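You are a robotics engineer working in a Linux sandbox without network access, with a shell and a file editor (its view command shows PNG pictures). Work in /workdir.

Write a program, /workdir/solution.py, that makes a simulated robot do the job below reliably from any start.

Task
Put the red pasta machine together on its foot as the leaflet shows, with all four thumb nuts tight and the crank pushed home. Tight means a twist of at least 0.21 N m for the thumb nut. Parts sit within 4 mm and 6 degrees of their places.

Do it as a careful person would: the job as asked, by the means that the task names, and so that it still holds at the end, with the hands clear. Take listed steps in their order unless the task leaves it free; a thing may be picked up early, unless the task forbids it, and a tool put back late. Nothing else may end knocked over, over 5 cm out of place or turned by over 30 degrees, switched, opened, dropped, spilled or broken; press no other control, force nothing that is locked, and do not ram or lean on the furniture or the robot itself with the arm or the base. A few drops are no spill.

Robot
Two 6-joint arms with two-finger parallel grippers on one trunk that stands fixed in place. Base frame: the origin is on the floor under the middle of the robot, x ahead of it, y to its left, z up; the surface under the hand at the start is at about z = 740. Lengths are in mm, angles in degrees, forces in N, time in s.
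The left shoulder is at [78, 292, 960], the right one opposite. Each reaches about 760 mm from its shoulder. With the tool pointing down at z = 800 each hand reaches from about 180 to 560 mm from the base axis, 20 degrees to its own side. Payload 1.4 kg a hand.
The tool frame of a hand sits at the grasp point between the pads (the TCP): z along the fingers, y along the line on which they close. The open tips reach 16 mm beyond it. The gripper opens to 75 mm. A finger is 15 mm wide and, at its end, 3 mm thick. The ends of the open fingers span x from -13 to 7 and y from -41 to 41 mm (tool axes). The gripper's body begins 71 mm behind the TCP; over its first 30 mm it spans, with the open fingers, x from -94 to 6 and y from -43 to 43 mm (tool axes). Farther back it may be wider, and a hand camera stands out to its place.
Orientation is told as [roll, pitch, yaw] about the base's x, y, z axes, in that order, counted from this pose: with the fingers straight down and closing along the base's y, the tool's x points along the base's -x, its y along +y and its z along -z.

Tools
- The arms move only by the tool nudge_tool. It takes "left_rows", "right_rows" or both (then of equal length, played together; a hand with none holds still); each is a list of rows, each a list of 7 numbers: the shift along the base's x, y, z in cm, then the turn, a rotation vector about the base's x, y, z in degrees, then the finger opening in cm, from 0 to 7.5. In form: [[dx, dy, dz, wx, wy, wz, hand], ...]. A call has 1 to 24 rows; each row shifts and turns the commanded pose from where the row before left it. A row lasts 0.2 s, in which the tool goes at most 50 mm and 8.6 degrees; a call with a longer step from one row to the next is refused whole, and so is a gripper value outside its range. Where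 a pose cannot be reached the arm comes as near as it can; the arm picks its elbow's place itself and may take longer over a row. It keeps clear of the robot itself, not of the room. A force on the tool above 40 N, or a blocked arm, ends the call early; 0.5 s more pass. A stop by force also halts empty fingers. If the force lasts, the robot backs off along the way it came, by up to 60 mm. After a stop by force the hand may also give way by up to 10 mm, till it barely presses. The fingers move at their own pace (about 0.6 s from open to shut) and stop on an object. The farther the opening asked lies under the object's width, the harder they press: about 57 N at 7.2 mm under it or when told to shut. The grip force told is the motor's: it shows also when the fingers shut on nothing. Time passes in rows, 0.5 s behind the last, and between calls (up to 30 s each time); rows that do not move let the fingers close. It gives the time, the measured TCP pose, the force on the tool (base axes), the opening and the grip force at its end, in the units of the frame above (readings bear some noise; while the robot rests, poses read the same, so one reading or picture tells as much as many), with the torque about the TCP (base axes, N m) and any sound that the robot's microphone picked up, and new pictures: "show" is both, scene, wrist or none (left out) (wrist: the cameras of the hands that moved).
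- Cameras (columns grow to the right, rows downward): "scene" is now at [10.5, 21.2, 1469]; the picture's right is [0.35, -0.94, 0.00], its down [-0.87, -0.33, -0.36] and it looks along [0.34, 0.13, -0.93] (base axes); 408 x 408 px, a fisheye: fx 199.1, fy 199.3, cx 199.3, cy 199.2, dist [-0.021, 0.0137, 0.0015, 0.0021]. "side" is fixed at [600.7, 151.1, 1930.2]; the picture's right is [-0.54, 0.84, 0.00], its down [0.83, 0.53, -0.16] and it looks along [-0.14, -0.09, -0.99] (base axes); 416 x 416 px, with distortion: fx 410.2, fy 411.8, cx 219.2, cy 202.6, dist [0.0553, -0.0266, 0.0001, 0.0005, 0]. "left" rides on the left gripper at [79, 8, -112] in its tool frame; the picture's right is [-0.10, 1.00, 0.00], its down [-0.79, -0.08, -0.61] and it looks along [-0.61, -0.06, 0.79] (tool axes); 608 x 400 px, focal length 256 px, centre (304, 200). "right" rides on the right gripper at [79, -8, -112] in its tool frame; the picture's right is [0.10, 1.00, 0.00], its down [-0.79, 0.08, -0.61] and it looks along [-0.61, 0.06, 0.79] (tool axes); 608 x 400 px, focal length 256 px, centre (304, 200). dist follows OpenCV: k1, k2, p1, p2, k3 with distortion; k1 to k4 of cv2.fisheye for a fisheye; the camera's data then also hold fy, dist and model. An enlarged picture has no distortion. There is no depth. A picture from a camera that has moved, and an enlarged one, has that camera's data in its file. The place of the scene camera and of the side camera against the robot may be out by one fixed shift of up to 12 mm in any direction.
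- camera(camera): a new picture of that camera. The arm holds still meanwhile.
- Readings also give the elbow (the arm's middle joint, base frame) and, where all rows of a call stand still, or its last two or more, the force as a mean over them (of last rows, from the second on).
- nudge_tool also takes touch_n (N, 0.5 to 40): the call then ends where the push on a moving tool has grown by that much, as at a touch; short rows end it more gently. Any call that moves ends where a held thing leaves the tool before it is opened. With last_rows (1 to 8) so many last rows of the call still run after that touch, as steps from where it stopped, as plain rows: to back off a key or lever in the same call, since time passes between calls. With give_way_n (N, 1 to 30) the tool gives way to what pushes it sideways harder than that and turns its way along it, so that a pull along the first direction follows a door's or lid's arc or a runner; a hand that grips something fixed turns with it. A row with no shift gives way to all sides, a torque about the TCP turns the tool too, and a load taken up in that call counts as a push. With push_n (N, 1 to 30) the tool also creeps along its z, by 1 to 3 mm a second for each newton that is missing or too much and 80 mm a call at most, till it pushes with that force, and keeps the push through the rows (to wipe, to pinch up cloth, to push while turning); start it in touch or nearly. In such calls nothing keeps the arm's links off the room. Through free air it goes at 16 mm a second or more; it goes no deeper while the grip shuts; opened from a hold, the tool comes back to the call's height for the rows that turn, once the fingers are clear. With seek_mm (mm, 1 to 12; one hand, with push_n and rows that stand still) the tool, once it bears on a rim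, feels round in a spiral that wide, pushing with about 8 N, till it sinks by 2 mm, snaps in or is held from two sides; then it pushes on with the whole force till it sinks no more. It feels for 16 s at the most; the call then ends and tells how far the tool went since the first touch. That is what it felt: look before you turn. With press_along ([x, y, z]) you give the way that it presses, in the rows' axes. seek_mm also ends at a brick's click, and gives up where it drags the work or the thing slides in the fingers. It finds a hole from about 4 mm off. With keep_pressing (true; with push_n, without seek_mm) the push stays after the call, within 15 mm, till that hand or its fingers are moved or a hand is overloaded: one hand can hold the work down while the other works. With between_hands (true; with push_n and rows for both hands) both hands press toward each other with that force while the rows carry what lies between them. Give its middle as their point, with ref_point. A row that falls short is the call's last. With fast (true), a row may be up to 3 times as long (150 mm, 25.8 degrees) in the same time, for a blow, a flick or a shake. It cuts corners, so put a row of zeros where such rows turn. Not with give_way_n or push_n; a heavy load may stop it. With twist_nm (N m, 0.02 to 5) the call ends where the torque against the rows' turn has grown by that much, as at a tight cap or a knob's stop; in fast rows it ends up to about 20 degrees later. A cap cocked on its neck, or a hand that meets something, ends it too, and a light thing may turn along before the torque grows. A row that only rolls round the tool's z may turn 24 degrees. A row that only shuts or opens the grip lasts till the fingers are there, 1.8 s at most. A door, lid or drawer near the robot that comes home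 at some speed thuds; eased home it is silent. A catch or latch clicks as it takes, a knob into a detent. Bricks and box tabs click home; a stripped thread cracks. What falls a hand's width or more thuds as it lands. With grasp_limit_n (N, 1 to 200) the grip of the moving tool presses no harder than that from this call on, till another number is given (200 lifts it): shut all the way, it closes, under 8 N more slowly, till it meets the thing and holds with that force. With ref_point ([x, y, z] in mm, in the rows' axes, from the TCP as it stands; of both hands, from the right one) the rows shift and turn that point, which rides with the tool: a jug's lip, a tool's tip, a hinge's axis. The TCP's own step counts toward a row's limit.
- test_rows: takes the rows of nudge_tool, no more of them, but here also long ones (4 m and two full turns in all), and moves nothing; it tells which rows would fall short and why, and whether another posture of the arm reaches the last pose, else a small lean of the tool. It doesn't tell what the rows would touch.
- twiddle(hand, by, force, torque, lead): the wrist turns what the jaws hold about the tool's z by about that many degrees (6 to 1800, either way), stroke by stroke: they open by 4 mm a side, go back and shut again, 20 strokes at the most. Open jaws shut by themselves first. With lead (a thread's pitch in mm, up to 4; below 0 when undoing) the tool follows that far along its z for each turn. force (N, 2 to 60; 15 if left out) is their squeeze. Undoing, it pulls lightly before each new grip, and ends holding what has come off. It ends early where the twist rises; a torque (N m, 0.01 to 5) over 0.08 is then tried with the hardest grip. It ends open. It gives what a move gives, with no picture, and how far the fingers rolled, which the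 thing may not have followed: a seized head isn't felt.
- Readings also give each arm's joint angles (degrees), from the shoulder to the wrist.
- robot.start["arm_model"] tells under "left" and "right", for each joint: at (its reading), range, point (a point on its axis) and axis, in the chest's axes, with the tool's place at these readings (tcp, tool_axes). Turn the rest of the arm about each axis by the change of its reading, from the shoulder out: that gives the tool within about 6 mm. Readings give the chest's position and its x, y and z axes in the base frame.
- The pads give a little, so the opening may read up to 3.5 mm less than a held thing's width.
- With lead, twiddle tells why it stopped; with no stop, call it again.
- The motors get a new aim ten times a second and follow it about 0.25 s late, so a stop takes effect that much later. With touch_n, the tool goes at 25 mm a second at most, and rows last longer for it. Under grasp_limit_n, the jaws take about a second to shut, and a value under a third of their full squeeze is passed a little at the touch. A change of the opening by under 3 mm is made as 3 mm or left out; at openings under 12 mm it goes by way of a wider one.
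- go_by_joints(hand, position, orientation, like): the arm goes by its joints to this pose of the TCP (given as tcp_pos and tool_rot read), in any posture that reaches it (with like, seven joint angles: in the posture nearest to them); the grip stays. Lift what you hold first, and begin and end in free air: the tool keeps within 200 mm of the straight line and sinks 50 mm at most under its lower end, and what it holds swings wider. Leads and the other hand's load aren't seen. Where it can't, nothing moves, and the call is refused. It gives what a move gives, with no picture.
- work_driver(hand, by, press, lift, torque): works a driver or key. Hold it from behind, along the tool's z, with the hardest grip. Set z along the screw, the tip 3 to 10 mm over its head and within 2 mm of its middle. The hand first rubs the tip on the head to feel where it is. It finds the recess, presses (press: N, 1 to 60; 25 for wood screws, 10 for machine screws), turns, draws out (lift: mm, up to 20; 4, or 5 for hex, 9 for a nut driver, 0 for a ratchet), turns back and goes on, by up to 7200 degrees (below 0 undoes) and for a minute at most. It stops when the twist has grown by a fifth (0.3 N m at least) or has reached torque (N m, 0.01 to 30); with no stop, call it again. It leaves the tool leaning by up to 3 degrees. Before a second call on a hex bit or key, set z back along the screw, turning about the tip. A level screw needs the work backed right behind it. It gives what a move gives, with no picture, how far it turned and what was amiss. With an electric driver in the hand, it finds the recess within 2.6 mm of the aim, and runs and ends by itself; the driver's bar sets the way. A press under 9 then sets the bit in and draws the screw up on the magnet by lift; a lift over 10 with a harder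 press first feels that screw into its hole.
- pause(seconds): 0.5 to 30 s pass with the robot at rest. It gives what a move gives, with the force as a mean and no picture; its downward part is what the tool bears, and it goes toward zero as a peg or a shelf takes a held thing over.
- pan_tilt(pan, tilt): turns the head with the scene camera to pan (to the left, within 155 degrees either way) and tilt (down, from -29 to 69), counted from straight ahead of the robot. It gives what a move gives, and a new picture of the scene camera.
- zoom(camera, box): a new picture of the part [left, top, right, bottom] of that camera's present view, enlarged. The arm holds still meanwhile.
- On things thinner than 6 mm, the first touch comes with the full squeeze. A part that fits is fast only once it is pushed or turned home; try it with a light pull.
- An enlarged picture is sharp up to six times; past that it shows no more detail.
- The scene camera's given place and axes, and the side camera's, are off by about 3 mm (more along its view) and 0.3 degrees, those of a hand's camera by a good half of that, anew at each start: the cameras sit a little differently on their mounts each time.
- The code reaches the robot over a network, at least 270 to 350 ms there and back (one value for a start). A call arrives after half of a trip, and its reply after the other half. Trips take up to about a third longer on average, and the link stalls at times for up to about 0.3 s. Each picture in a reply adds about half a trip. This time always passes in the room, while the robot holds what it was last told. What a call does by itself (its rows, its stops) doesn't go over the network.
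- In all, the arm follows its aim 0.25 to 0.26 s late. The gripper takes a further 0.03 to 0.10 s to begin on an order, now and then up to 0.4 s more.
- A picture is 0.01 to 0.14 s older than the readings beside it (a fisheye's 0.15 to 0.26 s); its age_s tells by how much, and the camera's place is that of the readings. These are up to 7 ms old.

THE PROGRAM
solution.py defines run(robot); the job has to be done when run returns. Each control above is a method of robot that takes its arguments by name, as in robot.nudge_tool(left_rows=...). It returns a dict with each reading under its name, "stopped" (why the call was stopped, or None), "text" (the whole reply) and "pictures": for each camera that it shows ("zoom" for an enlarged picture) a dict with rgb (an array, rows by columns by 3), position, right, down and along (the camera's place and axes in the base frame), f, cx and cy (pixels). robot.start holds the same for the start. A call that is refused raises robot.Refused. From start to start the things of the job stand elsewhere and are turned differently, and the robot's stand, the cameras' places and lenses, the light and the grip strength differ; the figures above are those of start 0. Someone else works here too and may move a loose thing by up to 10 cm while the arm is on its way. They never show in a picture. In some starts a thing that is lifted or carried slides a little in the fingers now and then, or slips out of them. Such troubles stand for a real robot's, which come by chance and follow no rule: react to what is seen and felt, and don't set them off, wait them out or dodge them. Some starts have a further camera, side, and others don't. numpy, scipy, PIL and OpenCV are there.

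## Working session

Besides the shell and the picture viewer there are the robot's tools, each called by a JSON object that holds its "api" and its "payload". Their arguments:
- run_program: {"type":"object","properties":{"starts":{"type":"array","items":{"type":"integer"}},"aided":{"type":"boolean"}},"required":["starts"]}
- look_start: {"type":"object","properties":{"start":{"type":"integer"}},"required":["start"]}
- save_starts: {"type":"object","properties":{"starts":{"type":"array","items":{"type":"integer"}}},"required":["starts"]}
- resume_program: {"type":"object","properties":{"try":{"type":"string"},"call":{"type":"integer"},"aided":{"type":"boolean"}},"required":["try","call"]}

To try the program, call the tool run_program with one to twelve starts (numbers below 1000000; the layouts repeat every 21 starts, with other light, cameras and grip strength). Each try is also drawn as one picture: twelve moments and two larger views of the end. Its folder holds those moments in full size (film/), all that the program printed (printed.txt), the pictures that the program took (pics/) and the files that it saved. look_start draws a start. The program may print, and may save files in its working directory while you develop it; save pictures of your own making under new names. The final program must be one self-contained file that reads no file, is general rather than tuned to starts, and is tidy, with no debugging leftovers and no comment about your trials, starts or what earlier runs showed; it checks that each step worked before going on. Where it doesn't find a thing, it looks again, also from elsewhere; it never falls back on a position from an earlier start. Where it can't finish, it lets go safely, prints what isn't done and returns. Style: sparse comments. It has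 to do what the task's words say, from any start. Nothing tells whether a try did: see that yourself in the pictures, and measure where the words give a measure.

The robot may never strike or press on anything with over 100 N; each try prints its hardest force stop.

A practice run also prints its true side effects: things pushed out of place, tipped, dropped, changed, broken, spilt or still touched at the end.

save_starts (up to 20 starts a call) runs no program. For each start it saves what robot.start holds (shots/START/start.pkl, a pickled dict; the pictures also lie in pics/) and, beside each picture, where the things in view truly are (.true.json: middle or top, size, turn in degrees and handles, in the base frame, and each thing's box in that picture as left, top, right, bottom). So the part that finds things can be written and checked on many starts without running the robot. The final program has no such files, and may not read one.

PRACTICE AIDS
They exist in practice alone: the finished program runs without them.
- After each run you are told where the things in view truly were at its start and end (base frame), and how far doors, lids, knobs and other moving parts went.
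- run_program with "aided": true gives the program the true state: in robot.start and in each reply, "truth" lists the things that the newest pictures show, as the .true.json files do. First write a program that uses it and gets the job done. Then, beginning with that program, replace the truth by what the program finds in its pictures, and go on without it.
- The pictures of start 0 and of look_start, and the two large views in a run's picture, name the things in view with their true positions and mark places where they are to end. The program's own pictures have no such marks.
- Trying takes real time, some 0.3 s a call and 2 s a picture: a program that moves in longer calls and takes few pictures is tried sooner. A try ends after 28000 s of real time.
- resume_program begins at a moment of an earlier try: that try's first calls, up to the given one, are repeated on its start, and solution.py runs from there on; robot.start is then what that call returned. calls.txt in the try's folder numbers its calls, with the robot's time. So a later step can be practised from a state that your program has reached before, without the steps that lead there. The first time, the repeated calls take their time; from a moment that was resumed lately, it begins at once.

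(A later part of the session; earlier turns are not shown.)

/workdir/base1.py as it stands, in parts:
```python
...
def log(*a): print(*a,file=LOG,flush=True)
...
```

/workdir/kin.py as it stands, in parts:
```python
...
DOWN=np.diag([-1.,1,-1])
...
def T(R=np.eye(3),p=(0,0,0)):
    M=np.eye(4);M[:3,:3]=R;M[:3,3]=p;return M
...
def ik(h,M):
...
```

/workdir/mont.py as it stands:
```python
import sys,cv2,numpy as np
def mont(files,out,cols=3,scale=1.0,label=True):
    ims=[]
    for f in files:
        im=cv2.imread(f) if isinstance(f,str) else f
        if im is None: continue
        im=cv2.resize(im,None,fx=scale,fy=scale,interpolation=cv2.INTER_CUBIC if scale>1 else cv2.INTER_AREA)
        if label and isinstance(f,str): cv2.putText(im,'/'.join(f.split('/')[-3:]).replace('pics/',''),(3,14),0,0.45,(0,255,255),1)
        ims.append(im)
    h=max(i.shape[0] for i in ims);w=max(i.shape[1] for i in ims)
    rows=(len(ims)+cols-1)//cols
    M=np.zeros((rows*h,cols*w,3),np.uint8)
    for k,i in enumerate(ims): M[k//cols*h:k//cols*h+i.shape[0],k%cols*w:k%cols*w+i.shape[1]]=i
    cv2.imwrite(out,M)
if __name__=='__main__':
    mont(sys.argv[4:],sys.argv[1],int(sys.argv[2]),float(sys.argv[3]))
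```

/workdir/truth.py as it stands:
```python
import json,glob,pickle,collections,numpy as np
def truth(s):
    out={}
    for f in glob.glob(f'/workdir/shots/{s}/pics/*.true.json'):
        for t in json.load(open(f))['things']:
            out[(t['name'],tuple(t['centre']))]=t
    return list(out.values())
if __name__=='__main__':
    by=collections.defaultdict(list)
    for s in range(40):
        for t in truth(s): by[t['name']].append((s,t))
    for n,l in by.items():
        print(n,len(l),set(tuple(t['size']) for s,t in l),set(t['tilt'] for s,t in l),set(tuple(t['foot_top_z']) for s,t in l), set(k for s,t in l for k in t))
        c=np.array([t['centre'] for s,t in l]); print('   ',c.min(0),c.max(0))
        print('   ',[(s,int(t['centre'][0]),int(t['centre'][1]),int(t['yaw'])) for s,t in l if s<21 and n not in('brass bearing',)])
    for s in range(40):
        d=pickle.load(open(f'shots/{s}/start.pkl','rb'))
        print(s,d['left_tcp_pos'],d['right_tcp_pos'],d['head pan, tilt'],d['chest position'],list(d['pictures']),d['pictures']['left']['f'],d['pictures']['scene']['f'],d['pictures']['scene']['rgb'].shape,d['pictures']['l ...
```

{"api": "run_program", "payload": {"starts": [3,6,12,18], "aided": true}}

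```text
start 3: the program ran to its end; ended at 235 s after 164 calls; force stops 0; side effects: none; picture: runs/006_start3/film.png
truly, at the start (base frame, mm): dial side frame middle [543.0, 158.0, 771.0], turned 131.0 degrees; crank side frame middle [755.0, -211.0, 771.0], turned 85.0 degrees; dough chute middle [344.0, 31.0, 758.0], turned -124.0 degrees; scraper middle [349.0, -119.0, 747.0], turned 16.0 degrees; steel roller middle [331.0, -258.0, 760.0], turned -90.0 degrees; yoke middle [343.0, 313.0, 760.0], turned 5.0 degrees; scraper middle [488.0, -494.0, 747.0], turned 9.0 degrees; steel roller middle [384.0, -257.0, 760.0], turned -90.0 degrees; yoke middle [511.0, 283.0, 760.0], turned 158.0 degrees; brass bearing middle [311.0, 432.0, 755.0], turned -37.0 degrees; brass bearing middle [716.0, 472.0, 755.0], turned -127.0 degrees; brass bearing middle [498.0, 527.0, 755.0], turned -49.0 degrees; brass bearing middle [534.0, 458.0, 755.0], turned -87.0 degrees; hopper middle [425.0, 281.0, 758.0], turned -90.0 degrees; crank middle [435.0, -418.0, 750.0], turned -86.0 degrees; thumb nut middle [647.0, -50.0, 748.0], turned 56.0 degrees
truly, at the end (base frame, mm): dial side frame middle [543.0, 158.0, 771.0], turned 131.0 degrees; crank side frame middle [755.0, -211.0, 771.0], turned 85.0 degrees; dough chute middle [344.0, 31.0, 758.0], turned -124.0 degrees; scraper middle [349.0, -119.0, 747.0], turned 16.0 degrees; steel roller middle [331.0, -258.0, 760.0], turned -90.0 degrees; yoke middle [343.0, 313.0, 760.0], turned 5.0 degrees; scraper middle [488.0, -494.0, 747.0], turned 9.0 degrees; steel roller middle [384.0, -257.0, 760.0], turned -90.0 degrees; yoke middle [511.0, 283.0, 760.0], turned 158.0 degrees; brass bearing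 middle [311.0, 432.0, 755.0], turned -37.0 degrees; brass bearing middle [716.0, 472.0, 755.0], turned -127.0 degrees; brass bearing middle [498.0, 527.0, 755.0], turned -49.0 degrees; brass bearing middle [534.0, 458.0, 755.0], turned -87.0 degrees; hopper middle [425.0, 281.0, 758.0], turned -90.0 degrees; crank middle [435.0, -418.0, 750.0], turned -86.0 degrees; thumb nut middle [647.0, -50.0, 748.0], turned 56.0 degrees

start 6: the program ran to its end; ended at 222 s after 164 calls; force stops 0; side effects: none; picture: runs/006_start6/film.png
truly, at the start (base frame, mm): dial side frame middle [524.0, 119.0, 771.0], turned 172.0 degrees; crank side frame middle [687.0, -300.0, 771.0], turned -95.0 degrees; dough chute middle [356.0, -1.0, 758.0], turned 83.0 degrees; scraper middle [700.0, -177.0, 747.0], turned -93.0 degrees; steel roller middle [328.0, -281.0, 760.0], turned -88.0 degrees; yoke middle [532.0, 239.0, 760.0], turned -108.0 degrees; scraper middle [519.0, -247.0, 747.0], turned 90.0 degrees; steel roller middle [381.0, -279.0, 760.0], turned -88.0 degrees; yoke middle [496.0, 483.0, 760.0], turned 90.0 degrees; brass bearing middle [352.0, 155.0, 755.0], turned -83.0 degrees; brass bearing middle [472.0, 382.0, 755.0], turned -154.0 degrees; brass bearing middle [335.0, 306.0, 755.0], turned 140.0 degrees; brass bearing middle [546.0, 306.0, 755.0], turned 12.0 degrees; hopper middle [415.0, 200.0, 758.0], turned -87.0 degrees; crank middle [442.0, -514.0, 750.0], turned -104.0 degrees; thumb nut middle [629.0, -212.0, 748.0], turned -3.0 degrees
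truly, at the end (base frame, mm): dial side frame middle [524.0, 119.0, 771.0], turned 172.0 degrees; crank side frame middle [687.0, -300.0, 771.0], turned -95.0 degrees; dough chute middle [356.0, -1.0, 758.0], turned 83.0 degrees; scraper middle [700.0, -177.0, 747.0], turned -93.0 degrees; steel roller middle [328.0, -281.0, 760.0], turned -88.0 degrees; yoke middle [532.0, 239.0, 760.0], turned -108.0 degrees; scraper middle [519.0, -247.0, 747.0], turned 90.0 degrees; steel roller middle [381.0, -279.0, 760.0], turned -88.0 degrees; yoke middle [496.0, 483.0, 760.0], turned 90.0 degrees; brass bearing middle [352.0, 155.0, 755.0], turned -83.0 degrees; brass bearing middle [472.0, 382.0, 755.0], turned -154.0 degrees; brass bearing middle [335.0, 306.0, 755.0], turned 140.0 degrees; brass bearing middle [546.0, 306.0, 755.0], turned 12.0 degrees; hopper middle [415.0, 200.0, 758.0], turned -87.0 degrees; crank middle [442.0, -514.0, 750.0], turned -104.0 degrees; thumb nut middle [629.0, -212.0, 748.0], turned -3.0 degrees

start 12: the program ran to its end; ended at 240 s after 164 calls; force stops 0; side effects: none; picture: runs/006_start12/film.png
truly, at the start (base frame, mm): dial side frame middle [503.0, 174.0, 771.0], turned 95.0 degrees; crank side frame middle [564.0, -430.0, 771.0], turned -157.0 degrees; dough chute middle [377.0, 50.0, 758.0], turned -112.0 degrees; scraper middle [709.0, -140.0, 747.0], turned 165.0 degrees; steel roller middle [342.0, -328.0, 760.0], turned 87.0 degrees; yoke middle [555.0, 492.0, 760.0], turned -64.0 degrees; scraper middle [466.0, -201.0, 755.0], turned -82.0 degrees; steel roller middle [383.0, -213.0, 760.0], turned -82.0 degrees; yoke middle [558.0, 317.0, 760.0], turned -95.0 degrees; brass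 bearing middle [604.0, 193.0, 755.0], turned -22.0 degrees; brass bearing middle [567.0, 401.0, 755.0], turned -177.0 degrees; brass bearing middle [399.0, 217.0, 755.0], turned 8.0 degrees; brass bearing middle [391.0, 506.0, 755.0], turned 138.0 degrees; hopper middle [403.0, 348.0, 758.0], turned -94.0 degrees; crank middle [444.0, -381.0, 750.0], turned -90.0 degrees; thumb nut middle [704.0, 20.0, 748.0], turned -141.0 degrees
truly, at the end (base frame, mm): dial side frame middle [503.0, 174.0, 771.0], turned 95.0 degrees; crank side frame middle [564.0, -430.0, 771.0], turned -157.0 degrees; dough chute middle [377.0, 50.0, 758.0], turned -112.0 degrees; scraper middle [709.0, -140.0, 747.0], turned 165.0 degrees; steel roller middle [342.0, -328.0, 760.0], turned 87.0 degrees; yoke middle [555.0, 492.0, 760.0], turned -64.0 degrees; scraper middle [466.0, -201.0, 755.0], turned -82.0 degrees; steel roller middle [383.0, -213.0, 760.0], turned -82.0 degrees; yoke middle [558.0, 317.0, 760.0], turned -95.0 degrees; brass bearing middle [604.0, 193.0, 755.0], turned -22.0 degrees; brass bearing middle [567.0, 401.0, 755.0], turned -177.0 degrees; brass bearing middle [399.0, 217.0, 755.0], turned 8.0 degrees; brass bearing middle [391.0, 506.0, 755.0], turned 138.0 degrees; hopper middle [403.0, 348.0, 758.0], turned -94.0 degrees; crank middle [444.0, -381.0, 750.0], turned -90.0 degrees; thumb nut middle [704.0, 20.0, 748.0], turned -141.0 degrees

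start 18: the program ran to its end; ended at 230 s after 164 calls; force stops 0; side effects: none; picture: runs/006_start18/film.png
truly, at the start (base frame, mm): dial side frame middle [568.0, 171.0, 771.0], turned -166.0 degrees; crank side frame middle [737.0, -163.0, 771.0], turned 92.0 degrees; dough chute middle [371.0, 50.0, 758.0], turned -107.0 degrees; scraper middle [736.0, 0.0, 747.0], turned -76.0 degrees; steel roller middle [341.0, -262.0, 760.0], turned -87.0 degrees; yoke middle [505.0, 164.0, 760.0], turned -8.0 degrees; scraper middle [513.0, -274.0, 754.0], turned -165.0 degrees; steel roller middle [393.0, -259.0, 760.0], turned -87.0 degrees; yoke middle [410.0, 446.0, 760.0], turned 157.0 degrees; brass bearing middle [489.0, 348.0, 755.0], turned -64.0 degrees; brass bearing middle [555.0, 494.0, 755.0], turned -111.0 degrees; brass bearing middle [318.0, 178.0, 755.0], turned 79.0 degrees; brass bearing middle [525.0, 262.0, 755.0], turned -148.0 degrees; hopper middle [411.0, 252.0, 758.0], turned -79.0 degrees; crank middle [438.0, -442.0, 750.0], turned -60.0 degrees; thumb nut middle [631.0, -152.0, 748.0], turned 24.0 degrees
truly, at the end (base frame, mm): dial side frame middle [568.0, 171.0, 771.0], turned -166.0 degrees; crank side frame middle [737.0, -163.0, 771.0], turned 92.0 degrees; dough chute middle [371.0, 50.0, 758.0], turned -107.0 degrees; scraper middle [736.0, 0.0, 747.0], turned -76.0 degrees; steel roller middle [341.0, -262.0, 760.0], turned -87.0 degrees; yoke middle [505.0, 164.0, 760.0], turned -8.0 degrees; scraper middle [513.0, -274.0, 754.0], turned -165.0 degrees; steel roller middle [393.0, -259.0, 760.0], turned -87.0 degrees; yoke middle [410.0, 446.0, 760.0], turned 157.0 degrees; brass bearing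 middle [489.0, 348.0, 755.0], turned -64.0 degrees; brass bearing middle [555.0, 494.0, 755.0], turned -111.0 degrees; brass bearing middle [318.0, 178.0, 755.0], turned 79.0 degrees; brass bearing middle [525.0, 262.0, 755.0], turned -148.0 degrees; hopper middle [411.0, 252.0, 758.0], turned -79.0 degrees; crank middle [438.0, -442.0, 750.0], turned -60.0 degrees; thumb nut middle [631.0, -152.0, 748.0], turned 24.0 degrees
```

```bash
cd /workdir
grep -o "'name': '[a-z ]*', 'centre': \[[^]]*\]" runs/006_start3/log.txt | head -30 | tr '\n' ' '; python3 - <<'E'
import pickle,numpy as np,cv2
from kin import *
np.set_printoptions(precision=2,suppress=True,linewidth=160)
im=np.full((1000,1500,3),255,np.uint8)
for k,s in enumerate((3,6,12,18)):
    rec=pickle.load(open(f'runs/006_start{s}/fric.pkl','rb'))
    C=np.array([r[1] for r in rec]);Q=np.array([ik('right',T(Ro.from_euler('xyz',r[2]['right_tool_rot'],degrees=True).as_matrix()@DOWN,r[2]['right_tcp_pos'])) for r in rec])
    J=np.array([np.delete(r[2]['right_joint angles'],2) for r in rec])
    print(s,(J-Q).std(0),(J-Q).mean(0))
    for j in range(6):
        o=np.array([250+500*(j%3),250+500*(j//3)])
        pts=np.c_[(C[:,j]-C[0,j])*40,-(J[:,j]-C[0,j])*40]+o
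        cv2.polylines(im,[pts.astype(np.int32)],False,[(0,0,255),(0,150,0),(255,0,0),(0,0,0)][k],1)
        for p in pts: cv2.circle(im,tuple(p.astype(int)),2,[(0,0,255),(0,150,0),(255,0,0),(0,0,0)][k],-1)
        cv2.line(im,tuple(o+[-200,200]),tuple(o+[200,-200]),(200,200,200))
    if s==3:
        for i in list(range(0,22))+list(range(57,len(rec))): print(rec[i][0],C[i]-C[0],J[i]-C[i],rec[i][2]['right_contact_force'],rec[i][2]['right_wrist_torque'])
cv2.imwrite('v/a.png',im)
E
```

```text
'name': 'dial side frame', 'centre': [543.0, 158.0, 771.0] 'name': 'crank side frame', 'centre': [755.0, -211.0, 771.0] 'name': 'dough chute', 'centre': [344.0, 31.0, 758.0] 'name': 'scraper', 'centre': [349.0, -119.0, 747.0] 'name': 'steel roller', 'centre': [331.0, -258.0, 760.0] 'name': 'yoke', 'centre': [343.0, 313.0, 760.0] 'name': 'scraper', 'centre': [488.0, -494.0, 747.0] 'name': 'steel roller', 'centre': [384.0, -257.0, 760.0] 'name': 'yoke', 'centre': [511.0, 283.0, 760.0] 'name': 'brass bearing', 'centre': [311.0, 432.0, 755.0] 'name': 'brass bearing', 'centre': [716.0, 472.0, 755.0] 'name': 'brass bearing', 'centre': [498.0, 527.0, 755.0] 'name': 'brass bearing', 'centre': [534.0, 458.0, 755.0] 'name': 'hopper', 'centre': [425.0, 281.0, 758.0] 'name': 'crank', 'centre': [435.0, -418.0, 750.0] 'name': 'thumb nut', 'centre': [647.0, -50.0, 748.0] 'name': 'dial side frame', 'centre': [543.0, 158.0, 771.0] 'name': 'crank side frame', 'centre': [755.0, -211.0, 771.0] 'name': 'dough chute', 'centre': [344.0, 31.0, 758.0] 'name': 'scraper', 'centre': [349.0, -119.0, 747.0] 'name': 'steel roller', 'centre': [331.0, -258.0, 760.0] 'name': 'yoke', 'centre': [343.0, 313.0, 760.0] 'name': 'scraper', 'centre': [488.0, -494.0, 747.0] 'name': 'steel roller', 'centre': [384.0, -257.0, 760.0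] 'name': 'yoke', 'centre': [511.0, 283.0, 760.0] 'name': 'brass bearing', 'centre': [311.0, 432.0, 755.0] 'name': 'brass bearing', 'centre': [716.0, 472.0, 755.0] 'name': 'brass bearing', 'centre': [498.0, 527.0, 755.0] 'name': 'brass bearing', 'centre': [534.0, 458.0, 755.0] 'name': 'hopper', 'centre': [425.0, 281.0, 758.0] 3 [0.03 0.04 0.07 0.06 0.04 0.05] [ 0.   -0.01  0.01 -0.01  0.    0.01]
10.5 [0. 0. 0. 0. 0. 0.] [-0.07 -0.93  1.21  0.79  0.74  0.63] [-2.3, -0.6, -0.9] [0.02, 0.05, -0.07]
11.5 [0. 0. 0. 0. 0. 0.] [-0.07 -0.93  1.21  0.79  0.74  0.63] [-2.4, -0.4, -0.2] [-0.03, 0.02, -0.03]
12.6 [0. 0. 0. 0. 0. 0.] [-0.07 -0.93  1.11  0.79  0.74  0.63] [-2.5, -0.7, 0.0] [-0.05, 0.05, -0.05]
13.6 [ 0.2   0.5  -0.4   0.5   0.35  0.35] [-0.27 -1.43  1.51  0.29  0.39  0.28] [-3.0, -0.6, -0.4] [-0.03, 0.05, -0.02]
14.7 [ 0.4  1.  -0.8  1.   0.7  0.7] [-0.37 -1.43  1.61 -0.21  0.14 -0.07] [-3.6, -0.1, -1.1] [-0.02, -0.01, -0.03]
15.8 [ 0.6   1.5  -1.2   1.5   1.05  1.05] [-0.47 -1.43  1.41 -0.61 -0.21 -0.32] [-3.5, -0.4, 0.5] [0.0, -0.01, 0.03]
16.9 [ 0.8  2.  -1.6  2.   1.4  1.4] [-0.47 -1.43  1.41 -1.11 -0.46 -0.67] [-4.4, -0.8, -0.9] [0.04, -0.05, 0.04]
18.0 [ 1.    2.5  -2.    2.5   1.75  1.75] [-0.57 -1.53  1.51 -1.41 -0.81 -0.82] [-3.9, -0.8, -0.8] [0.03, -0.06, 0.03]
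19.1 [ 1.2  3.  -2.4  3.   2.1  2.1] [-0.57 -1.13  1.11 -1.21 -0.96 -0.97] [-3.3, -1.2, -1.1] [0.04, -0.05, 0.03]
20.1 [ 1.4   3.5  -2.8   3.5   2.45  2.45] [-0.67 -1.33  1.11 -1.11 -1.11 -0.82] [-3.5, -1.6, -0.7] [0.02, 0.0, 0.04]
21.2 [ 1.6  4.  -3.2  4.   2.8  2.8] [-0.37 -1.33  1.21 -1.21 -0.86 -0.87] [-4.0, -1.5, -0.6] [0.07, -0.06, 0.07]
22.3 [ 1.8   4.5  -3.6   4.5   3.15  3.15] [-0.47 -1.33  1.11 -1.11 -1.01 -0.82] [-4.2, -0.8, -1.4] [0.04, -0.04, 0.02]
23.6 [ 2.   5.  -4.   5.   3.5  3.5] [-0.57 -1.63  1.41 -1.51 -1.16 -1.07] [-4.7, -1.2, -0.2] [0.02, 0.0, 0.0]
24.7 [ 2.   5.  -4.   5.   3.5  3.5] [-0.57 -1.33  1.31 -1.21 -1.16 -0.97] [-4.0, -1.5, -1.0] [0.02, -0.05, 0.03]
25.8 [ 2.   5.  -4.   5.   3.5  3.5] [-0.57 -1.23  1.21 -1.21 -1.16 -0.97] [-4.0, -0.9, -0.5] [0.04, -0.04, 0.04]
26.8 [ 1.8   4.5  -3.6   4.5   3.15  3.15] [-0.37 -0.83  0.81 -0.71 -0.81 -0.62] [-1.8, -0.5, 0.3] [0.02, -0.01, -0.01]
27.9 [ 1.6  4.  -3.2  4.   2.8  2.8] [-0.17 -0.33  0.41 -0.21 -0.46 -0.27] [-1.4, -0.3, -0.5] [0.03, -0.01, 0.0]
28.9 [ 1.4   3.5  -2.8   3.5   2.45  2.45] [ 0.03  0.17  0.01  0.29 -0.21 -0.02] [0.5, -0.4, 0.4] [0.03, -0.02, -0.01]
30.1 [ 1.2  3.  -2.4  3.   2.1  2.1] [ 0.03  0.67 -0.39  0.79  0.14  0.33] [0.8, 0.0, 0.5] [-0.01, -0.02, -0.03]
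31.2 [ 1.    2.5  -2.    2.5   1.75  1.75] [ 0.13  1.17 -0.79  1.09  0.39  0.58] [1.4, 0.0, -0.1] [-0.03, 0.05, -0.05]
32.4 [ 0.8  2.  -1.6  2.   1.4  1.4] [ 0.33  1.57 -0.69  0.99  0.74  0.53] [3.1, 0.8, 0.2] [-0.03, 0.03, -0.04]
33.5 [ 0.6   1.5  -1.2   1.5   1.05  1.05] [ 0.53  2.07 -1.09  1.39  1.09  0.88] [3.6, 0.1, -0.3] [-0.06, 0.0, -0.05]
73.4 [ 0.3   0.75 -0.6   0.75  0.52  0.52] [-0.47 -1.58  1.41 -1.26 -0.99 -0.99] [-4.4, -0.6, -1.3] [0.02, -0.01, 0.02]
74.5 [ 0.4  1.  -0.8  1.   0.7  0.7] [-0.47 -1.43  1.21 -1.21 -0.86 -0.77] [-3.0, -0.6, -0.7] [0.04, -0.04, 0.02]
75.6 [ 0.4  1.  -0.8  1.   0.7  0.7] [-0.47 -1.33  1.21 -1.21 -0.86 -0.67] [-2.9, -1.3, 0.4] [-0.01, -0.02, 0.05]
76.7 [ 0.4  1.  -0.8  1.   0.7  0.7] [-0.47 -1.33  1.21 -1.21 -0.86 -0.67] [-2.8, -1.2, -0.5] [0.02, -0.02, 0.03]
77.8 [-0.8 -2.   1.6 -2.  -1.4 -1.4] [ 0.33  1.47 -1.19  1.39  0.84  0.73] [3.1, 0.4, 0.9] [-0.02, 0.07, -0.04]
78.9 [-0.8 -2.   1.6 -2.  -1.4 -1.4] [ 0.23  1.47 -1.19  1.39  0.74  0.63] [3.3, 0.9, 1.3] [-0.02, 0.06, -0.08]
80.0 [ 0.4  1.  -0.8  1.   0.7  0.7] [-0.57 -1.23  0.91 -0.91 -0.96 -0.87] [-3.1, -1.6, -0.5] [0.04, -0.05, 0.03]
81.0 [ 0.4  1.  -0.8  1.   0.7  0.7] [-0.57 -1.13  0.81 -0.71 -0.96 -0.67] [-3.1, -0.6, -0.7] [0.02, -0.05, 0.05]
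82.2 [-2.  -5.   4.  -5.  -3.5 -3.5] [ 0.23  2.07 -0.99  2.09  1.54  1.13] [3.9, 0.5, 0.6] [0.0, 0.09, -0.04]
83.3 [-2.  -5.   4.  -5.  -3.5 -3.5] [ 0.13  1.77 -0.99  1.29  1.04  0.63] [3.4, 0.6, 0.6] [0.01, 0.03, -0.04]
84.5 [ 0.4  1.  -0.8  1.   0.7  0.7] [-0.67 -1.03  1.21 -1.61 -1.36 -1.37] [-3.6, -0.3, 0.0] [0.05, -0.05, 0.04]
85.7 [ 0.4  1.  -0.8  1.   0.7  0.7] [-0.57 -1.03  1.11 -1.41 -0.86 -0.87] [-2.1, -1.1, -1.2] [0.02, -0.07, 0.04]
96.6 [ 0.4  1.  -0.8  1.   0.7  0.7] [-0.47 -0.93  0.91 -1.31 -0.76 -0.87] [-2.5, -0.5, -0.5] [0.07, -0.02, 0.05]
6 [0.03 0.04 0.06 0.06 0.04 0.04] [ 0.   -0.    0.    0.01  0.   -0.  ]
12 [0.03 0.04 0.06 0.06 0.05 0.04] [-0.01 -0.01  0.02 -0.01 -0.    0.01]
18 [0.04 0.05 0.06 0.06 0.04 0.04] [-0.01  0.01 -0.    0.01  0.01 -0.  ]
```

View /workdir/v/a.png

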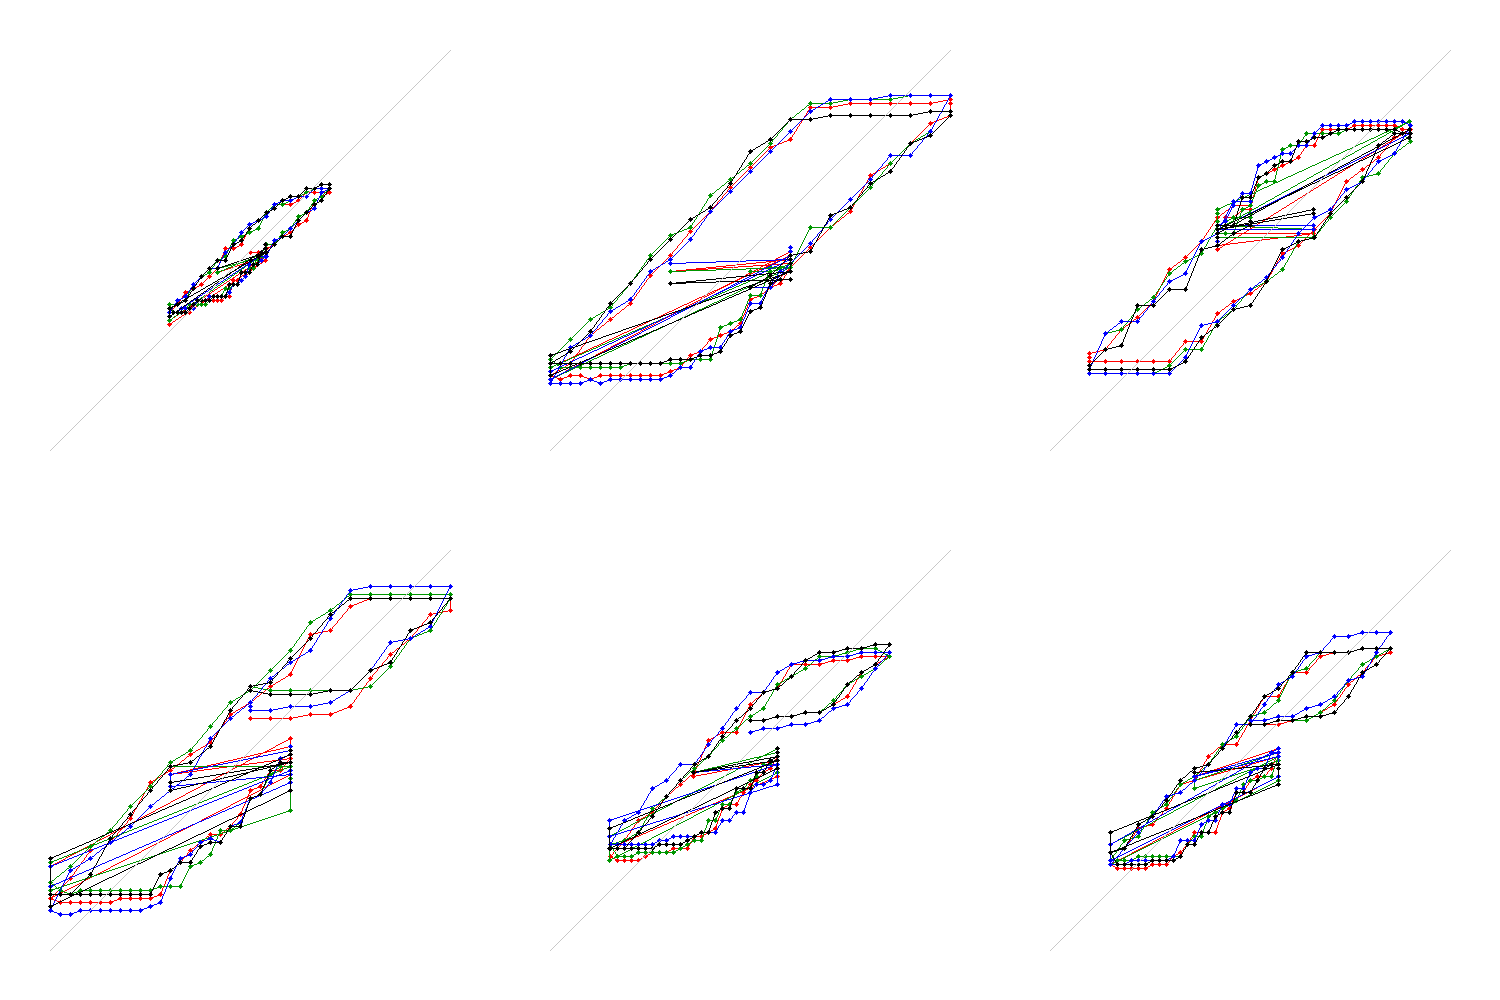

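```bash
mkdir -p /workdir/src; cd /workdir; cat > src/a_math.py <<'E'
"""Puts the red pasta machine together as the leaflet shows (mm, degrees, N)."""
import itertools

import cv2
import numpy as np
from scipy.spatial import ConvexHull
from scipy.spatial.transform import Rotation

cv2.setNumThreads(1)
norm = np.linalg.norm
EYE = np.eye(3)
UP = np.array([0.0, 0.0, 1.0])
TABLE_Z = 740.0


# ---------------------------------------------------------------- poses

def rot(vector):
    return cv2.Rodrigues(np.radians(np.asarray(vector, float)))[0]


def rotvec(matrix):
    return np.degrees(Rotation.from_matrix(matrix[:3, :3]).as_rotvec())


def rx(a):
    return rot((a, 0, 0))


def ry(a):
    return rot((0, a, 0))


def rz(a):
    return rot((0, 0, a))


def pose(turn=EYE, place=(0, 0, 0)):
    m = np.eye(4)
    m[:3, :3], m[:3, 3] = turn, place
    return m


def inv(m):
    return pose(m[:3, :3].T, -m[:3, :3].T @ m[:3, 3])


def apply(m, points):
    return np.asarray(points, float) @ m[:3, :3].T + m[:3, 3]


def shifted(m, by):
    return pose(m[:3, :3], m[:3, 3] + by)


def nudged(m, twist, about=None):
    """m shifted by twist[:3] and turned by twist[3:] about a point (its own origin if none is given)."""
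    about = m[:3, 3] if about is None else about
    turn = rot(twist[3:])
    return pose(turn @ m[:3, :3], about + turn @ (m[:3, 3] - about) + twist[:3])


def offset(a, b):
    """The twist that takes pose b to pose a."""
    return np.r_[a[:3, 3] - b[:3, 3], rotvec(a[:3, :3] @ b[:3, :3].T)]


def skew(v):
    return np.array([[0, -v[2], v[1]], [v[2], 0, -v[0]], [-v[1], v[0], 0]])


def lever(arm):
    """Maps a twist about a point to the same motion told at the end of arm."""
    m = np.eye(6)
    m[:3, 3:] = -np.radians(skew(arm))
    return m


def spread(turn, *sigmas):
    """Covariance of a twist from sigmas along the columns of turn."""
    m = np.kron(np.eye(2), turn[:3, :3])
    return m @ np.diag(np.square(sigmas)) @ m.T


def unit(v):
    return v / (norm(v, axis=-1, keepdims=True) + 1e-12)


def yaw_of(m):
    return np.degrees(np.arctan2(m[1, 0] - m[0, 1], m[0, 0] + m[1, 1]))


def angle(a, b):
    return np.degrees(np.arccos(np.clip(np.dot(unit(a), unit(b)), -1, 1)))

E
cat > src/b_shapes.py <<'E'

# ---------------------------------------------------------------- shapes

GREEN, RED, BRASS, BLUE, BLACK, WOOD, BROWN, PALE, STEEL, ANY = range(10)


class Piece:
    """A convex solid of one material."""

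    def __init__(self, points, material):
        hull = ConvexHull(np.asarray(points, float))
        _, first, face = np.unique(hull.equations.round(4) + 0.0, axis=0, return_index=True, return_inverse=True)
        self.normals, self.levels = hull.equations[first, :3], -hull.equations[first, 3]
        self.corners, self.material = hull.points[hull.vertices], material
        self.low, self.high = self.corners.min(0), self.corners.max(0)
        self.edges = [(*hull.points[np.delete(hull.simplices[i], k)], self.normals[face[i]], self.normals[face[j]])
                      for i, near in enumerate(hull.neighbors) for k, j in enumerate(near)
                      if i < j and face[i] != face[j]]

    def distance(self, points):
        return (points @ self.normals.T - self.levels).max(-1)


def box(x, y, z, material):
    return Piece(list(itertools.product(x, y, z)), material)


def prism(outline, span, axis, material):
    return Piece([np.insert(np.array(p, float), axis, s) for p in outline for s in span], material)


def ring(centre, radius, axis, sides=20):
    a = (np.arange(sides) + 0.5) * 2 * np.pi / sides
    return np.insert(radius * np.c_[np.cos(a), np.sin(a)], axis, 0, 1) + centre


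def lathe(centre, profile, axis, material, sides=20):
    return Piece(np.vstack([ring(centre + EYE[axis] * at, r, axis, sides) for at, r in profile]), material)


def loop(points, normal, closed=True):
    """A line drawn on a face: the rim of a hole, a pocket or a slot."""
    points = np.asarray(points, float)
    ends = zip(points, np.roll(points, -1, 0)) if closed else zip(points, points[1:])
    return [(a, b, np.array(normal, float), np.array(normal, float)) for a, b in ends]


class Shape:
    """Convex pieces with points sampled along their outer edges."""

    def __init__(self, pieces, lines=(), step=2.5):
        self.pieces = pieces
        corners = np.vstack([p.corners for p in pieces])
        self.low, self.high = corners.min(0), corners.max(0)
        self.middle, self.radius = (self.low + self.high) / 2, norm(self.high - self.low) / 2
        self.corners = corners
        rows = []
        for drawn, edges in [(0, p.edges) for p in pieces] + [(1, lines)]:
            for a, b, n1, n2 in edges:
                n = int(np.ceil(norm(b - a) / step))
                rows += [np.r_[a + (b - a) * (i + 0.5) / n, unit(b - a), n1, n2, drawn, norm(b - a) / n]
                         for i in range(n)]
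        rows = np.array(rows)
        at, tangent, n1, drawn = rows[:, :3], rows[:, 3:6], rows[:, 6:9], rows[:, 12] > 0
        around = np.radians(np.arange(16) * 22.5 + 11.25)[:, None, None]
        probes = at + 0.15 * (n1 * np.cos(around) + np.cross(tangent, n1) * np.sin(around))
        filled = (self.distance(probes) < 0).sum(0)
        self.crease = drawn | (filled > 8) | (np.sum(n1 * rows[:, 9:12], 1) < 0.85)
        keep = drawn | (filled < 15) & ((filled != 8) | ~self.crease)
        rows, self.crease = rows[keep], self.crease[keep]
        self.at, self.tangent, self.n1, self.n2 = (rows[:, i:i + 3] for i in (0, 3, 6, 9))
        self.length = rows[:, 13]

    def distance(self, points):
        return np.min([p.distance(points) for p in self.pieces], 0)

    def cast(self, origin, rays):
        """How far each ray runs till it meets the shape, and the material there."""
        depth, material = np.full(len(rays), np.inf), np.full(len(rays), ANY)
        rays = np.where(np.abs(rays) < 1e-9, 1e-9, rays)
        for p in self.pieces:
            a, b = (p.low - origin) / rays, (p.high - origin) / rays
            near = np.flatnonzero(np.minimum(a, b).max(1).clip(0) <= np.maximum(a, b).min(1))
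            if len(near):
                slope = rays[near] @ p.normals.T
                t = (p.levels - p.normals @ origin) / np.where(np.abs(slope) < 1e-12, 1e-12, slope)
                enter, leave = np.where(slope < 0, t, 0).max(1), np.where(slope >= 0, t, np.inf).min(1)
                hit = (enter < leave) & (enter < depth[near])
                depth[near[hit]], material[near[hit]] = enter[hit], p.material
        return depth, material

E
cat > models0.py <<'E'
# parametric models for measuring
exec(open('/workdir/src/a_math.py').read());exec(open('/workdir/src/b_shapes.py').read())
A=np.array
def frame(p,hub):
    H=62;L=55;W=11
    pcs=[box((-L,L),(-W,W),(0,H),RED)]
    if hub: pcs.append(lathe(A([0,0,p['hz']]),[(W,p['hr']),(23,p['hr'])],1,STEEL))
    else: pcs.append(lathe(A([0,0,p['hz']]),[(W,p['hr']),(23,p['hr'])],1,BLACK))
    lines=[]
    for s in(-1,1):
        lines+=loop(ring((s*p['hx'],0,H),p['r'],2),UP)
        a,b,w=s*(p['px']-p['pw']),s*(p['px']+p['pw']),p['pd'];c,d=s*(p['sx']-p['sw']),s*(p['sx']+p['sw'])
        lines+=loop([(c,-W,H),(c,-w,H),(a,-w,H),(a,w,H),(b,w,H),(b,-w,H),(d,-w,H),(d,-W,H)],UP,False)
        lines+=loop([(c,-W,H),(c,-W,p['sz']),(d,-W,p['sz']),(d,-W,H)],(0,-1,0),False)
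    if hub: lines+=loop(ring((0,23,p['hz']),p['br'],1),(0,1,0))
    return Shape(pcs,lines)
def yoke(p):
    H=p['H'];c=p['c'];z=p['z']
    pcs=[box((-55,55),(-11,11),(z,H),RED),box((-55,-c),(-11,11),(0,z),RED),box((c,55),(-11,11),(0,z),RED),lathe(A([0,0,0]),[(H,p['pr']),(p['pz'],p['pr']),(41,p['pt'])],2,STEEL)]
    return Shape(pcs,sum([loop(ring((s*p['hx'],0,H),p['r'],2),UP) for s in(-1,1)],[]))
def bearing(p):
    w,t,H,g,z,c,ch=p['w'],p['t'],30,p['g'],p['z'],p['c'],p['ch']
    pcs=[box((-w,w),(-t,t),(0,z),BRASS)]
    for s in(-1,1):
        pcs.append(prism([(s*g,z),(s*w,z),(s*w,H),(s*(g+c),H),(s*g,H-ch)],(-t,t),1,BRASS))
        pcs.append(prism([(s*g,z),(s*g,z+g*.6),(s*g*.4,z)],(-t,t),1,BRASS))
    return Shape(pcs,step=1.5)
def chute(p):
    return Shape([prism([(-26,0),(26,0),(26,p['H']),(26-p['f'],p['H']),(-26,p['h'])],(-p['L'],p['L']),1,PALE)])
def scraper(p):
    return Shape([box((-2,2),(-83,83),(0,p['h']),BLUE),box((-2,2),(-p['L'],p['L']),(p['h'],15),BLUE)])
def roller(p):
    return Shape([lathe(A([0,0,12.5]),[(-p['L'],12.5),(p['L'],12.5)],1,STEEL),lathe(A([0,0,12.5]),[(-93,p['r']),(93,p['r'])],1,STEEL)])
def nut(p):
    return Shape([lathe(A([0,0,0]),[(p['z'],p['R']),(17,p['R'])],2,BLACK,12),lathe(A([0,0,0]),[(0,p['c']),(p['z'],p['c'])],2,BLACK)],loop(ring((0,0,17),p['r'],2),UP),step=1.5)
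def hopper(p):
    L,t,b,B,H=p['L'],p['t'],p['b'],p['B'],p['H'];pcs=[];lines=[]
    for s in(-1,1):
        pcs.append(prism([(s*b,0),(s*(b-t),0),(s*(B-t),H),(s*B,H)],(-L+t,L-t),1,PALE))
        pcs.append(prism([(b,0),(-b,0),(-B,H),(B,H)],(s*L,s*(L-t)),1,PALE))
        pcs.append(box((-p['e'],p['e']),(s*L,s*97),(0,p['et']),PALE))
        lines+=loop(ring((0,s*p['hy'],p['et']),p['r'],2),UP)
    return Shape(pcs,lines)
def crank(p):
    return Shape([lathe(A([0,0,0]),[(0,p['r']),(p['S']-1,p['r']),(p['S'],p['r']-1)],1,STEEL),lathe(A([0,0,0]),[(-p['hw'],9),(-p['hw']+1,10),(-1,10),(0,9)],1,STEEL),
      box((-p['aw'],p['aw']),(p['a0'],p['a1']),(-p['al'],-8),STEEL),lathe(A([0,0,-p['R']]),[(p['a0'],p['g']-3),(p['a0']-3,p['g']),(p['e']+5,p['g']),(p['e'],p['g']-4)],1,BROWN)],step=2)
def foot(p):
    t=p['t'];pcs=[box((-p['px'],p['px']),(-p['py'],p['py']),(-t,0),STEEL),box((-p['wx'],p['wx']),(-p['wy'],p['wy']),(-p['wz'],-t),WOOD)]
    for a in(-1,1):
        pcs.append(box((a*p['rx'],a*(p['rx']+p['rw'])),(-p['ry'],p['ry']),(0,p['rz']),STEEL))
        for b in(-1,1):
            pcs.append(lathe(A([a*p['sx'],b*p['sy'],0]),[(0,p['sr']),(p['sh']-p['sc'],p['sr']),(p['sh'],p['st'])],2,STEEL))
            pcs.append(lathe(A([a*p['bx'],b*p['by'],0]),[(-t,p['br']),(-t+p['bh'],p['br'])],2,STEEL))
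    return Shape(pcs)
FR=dict(hx=43,r=3.75,px=13.2,pw=12.2,pd=7.7,sx=13.2,sw=2.6,sz=34,hz=30)
M={'dial side frame':(lambda p:frame(p,0),dict(FR,hr=17)),'crank side frame':(lambda p:frame(p,1),dict(FR,hr=11,br=5)),
 'yoke':(yoke,dict(H=30,c=27,z=18,pr=2.8,pz=38,pt=1.5,hx=43,r=3.75)),'brass bearing':(bearing,dict(w=11.5,t=7,g=5.6,z=13,c=2.5,ch=4)),
 'dough chute':(chute,dict(H=36,h=8,f=.5,L=74.5)),'scraper':(scraper,dict(h=10,L=74)),'steel roller':(roller,dict(L=74,r=5)),
 'thumb nut':(nut,dict(z=5,R=14,c=8,r=3.2)),'hopper':(hopper,dict(L=75,t=3,b=17,B=29,H=36,e=11,et=3,hy=86,r=3.8)),
 'crank':(crank,dict(r=4,S=20,hw=13,aw=5,a0=-9,a1=-5,al=63,R=58,g=10,e=-64)),
 'foot':(foot,dict(t=4,px=60,py=100,wx=82,wy=102,wz=44,rx=27,rw=4,ry=50,rz=4,sx=43,sy=86,sr=3,sh=108,sc=3,st=1.2,bx=70,by=80,br=4.5,bh=1.5))}
E
python3 - <<'E'
from models0 import *
import time
for n,(f,p) in M.items():
    t=time.time();s=f(p);print(n,len(s.at),s.crease.sum(),round(time.time()-t,3))
E
python3 mont.py v/a.png 4 1 runs/006_start{3,6,12,18}/headfoot.png  runs/006_start{3,6,12,18}/scene.png
```

```text
dial side frame 698 598 0.016
crank side frame 678 578 0.014
yoke 556 416 0.017
brass bearing 316 316 0.011
dough chute 430 370 0.007
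scraper 310 310 0.01
steel roller 1640 120 0.061
thumb nut 396 220 0.009
hopper 914 914 0.024
crank 1478 486 0.05
foot 5528 1848 0.234
```

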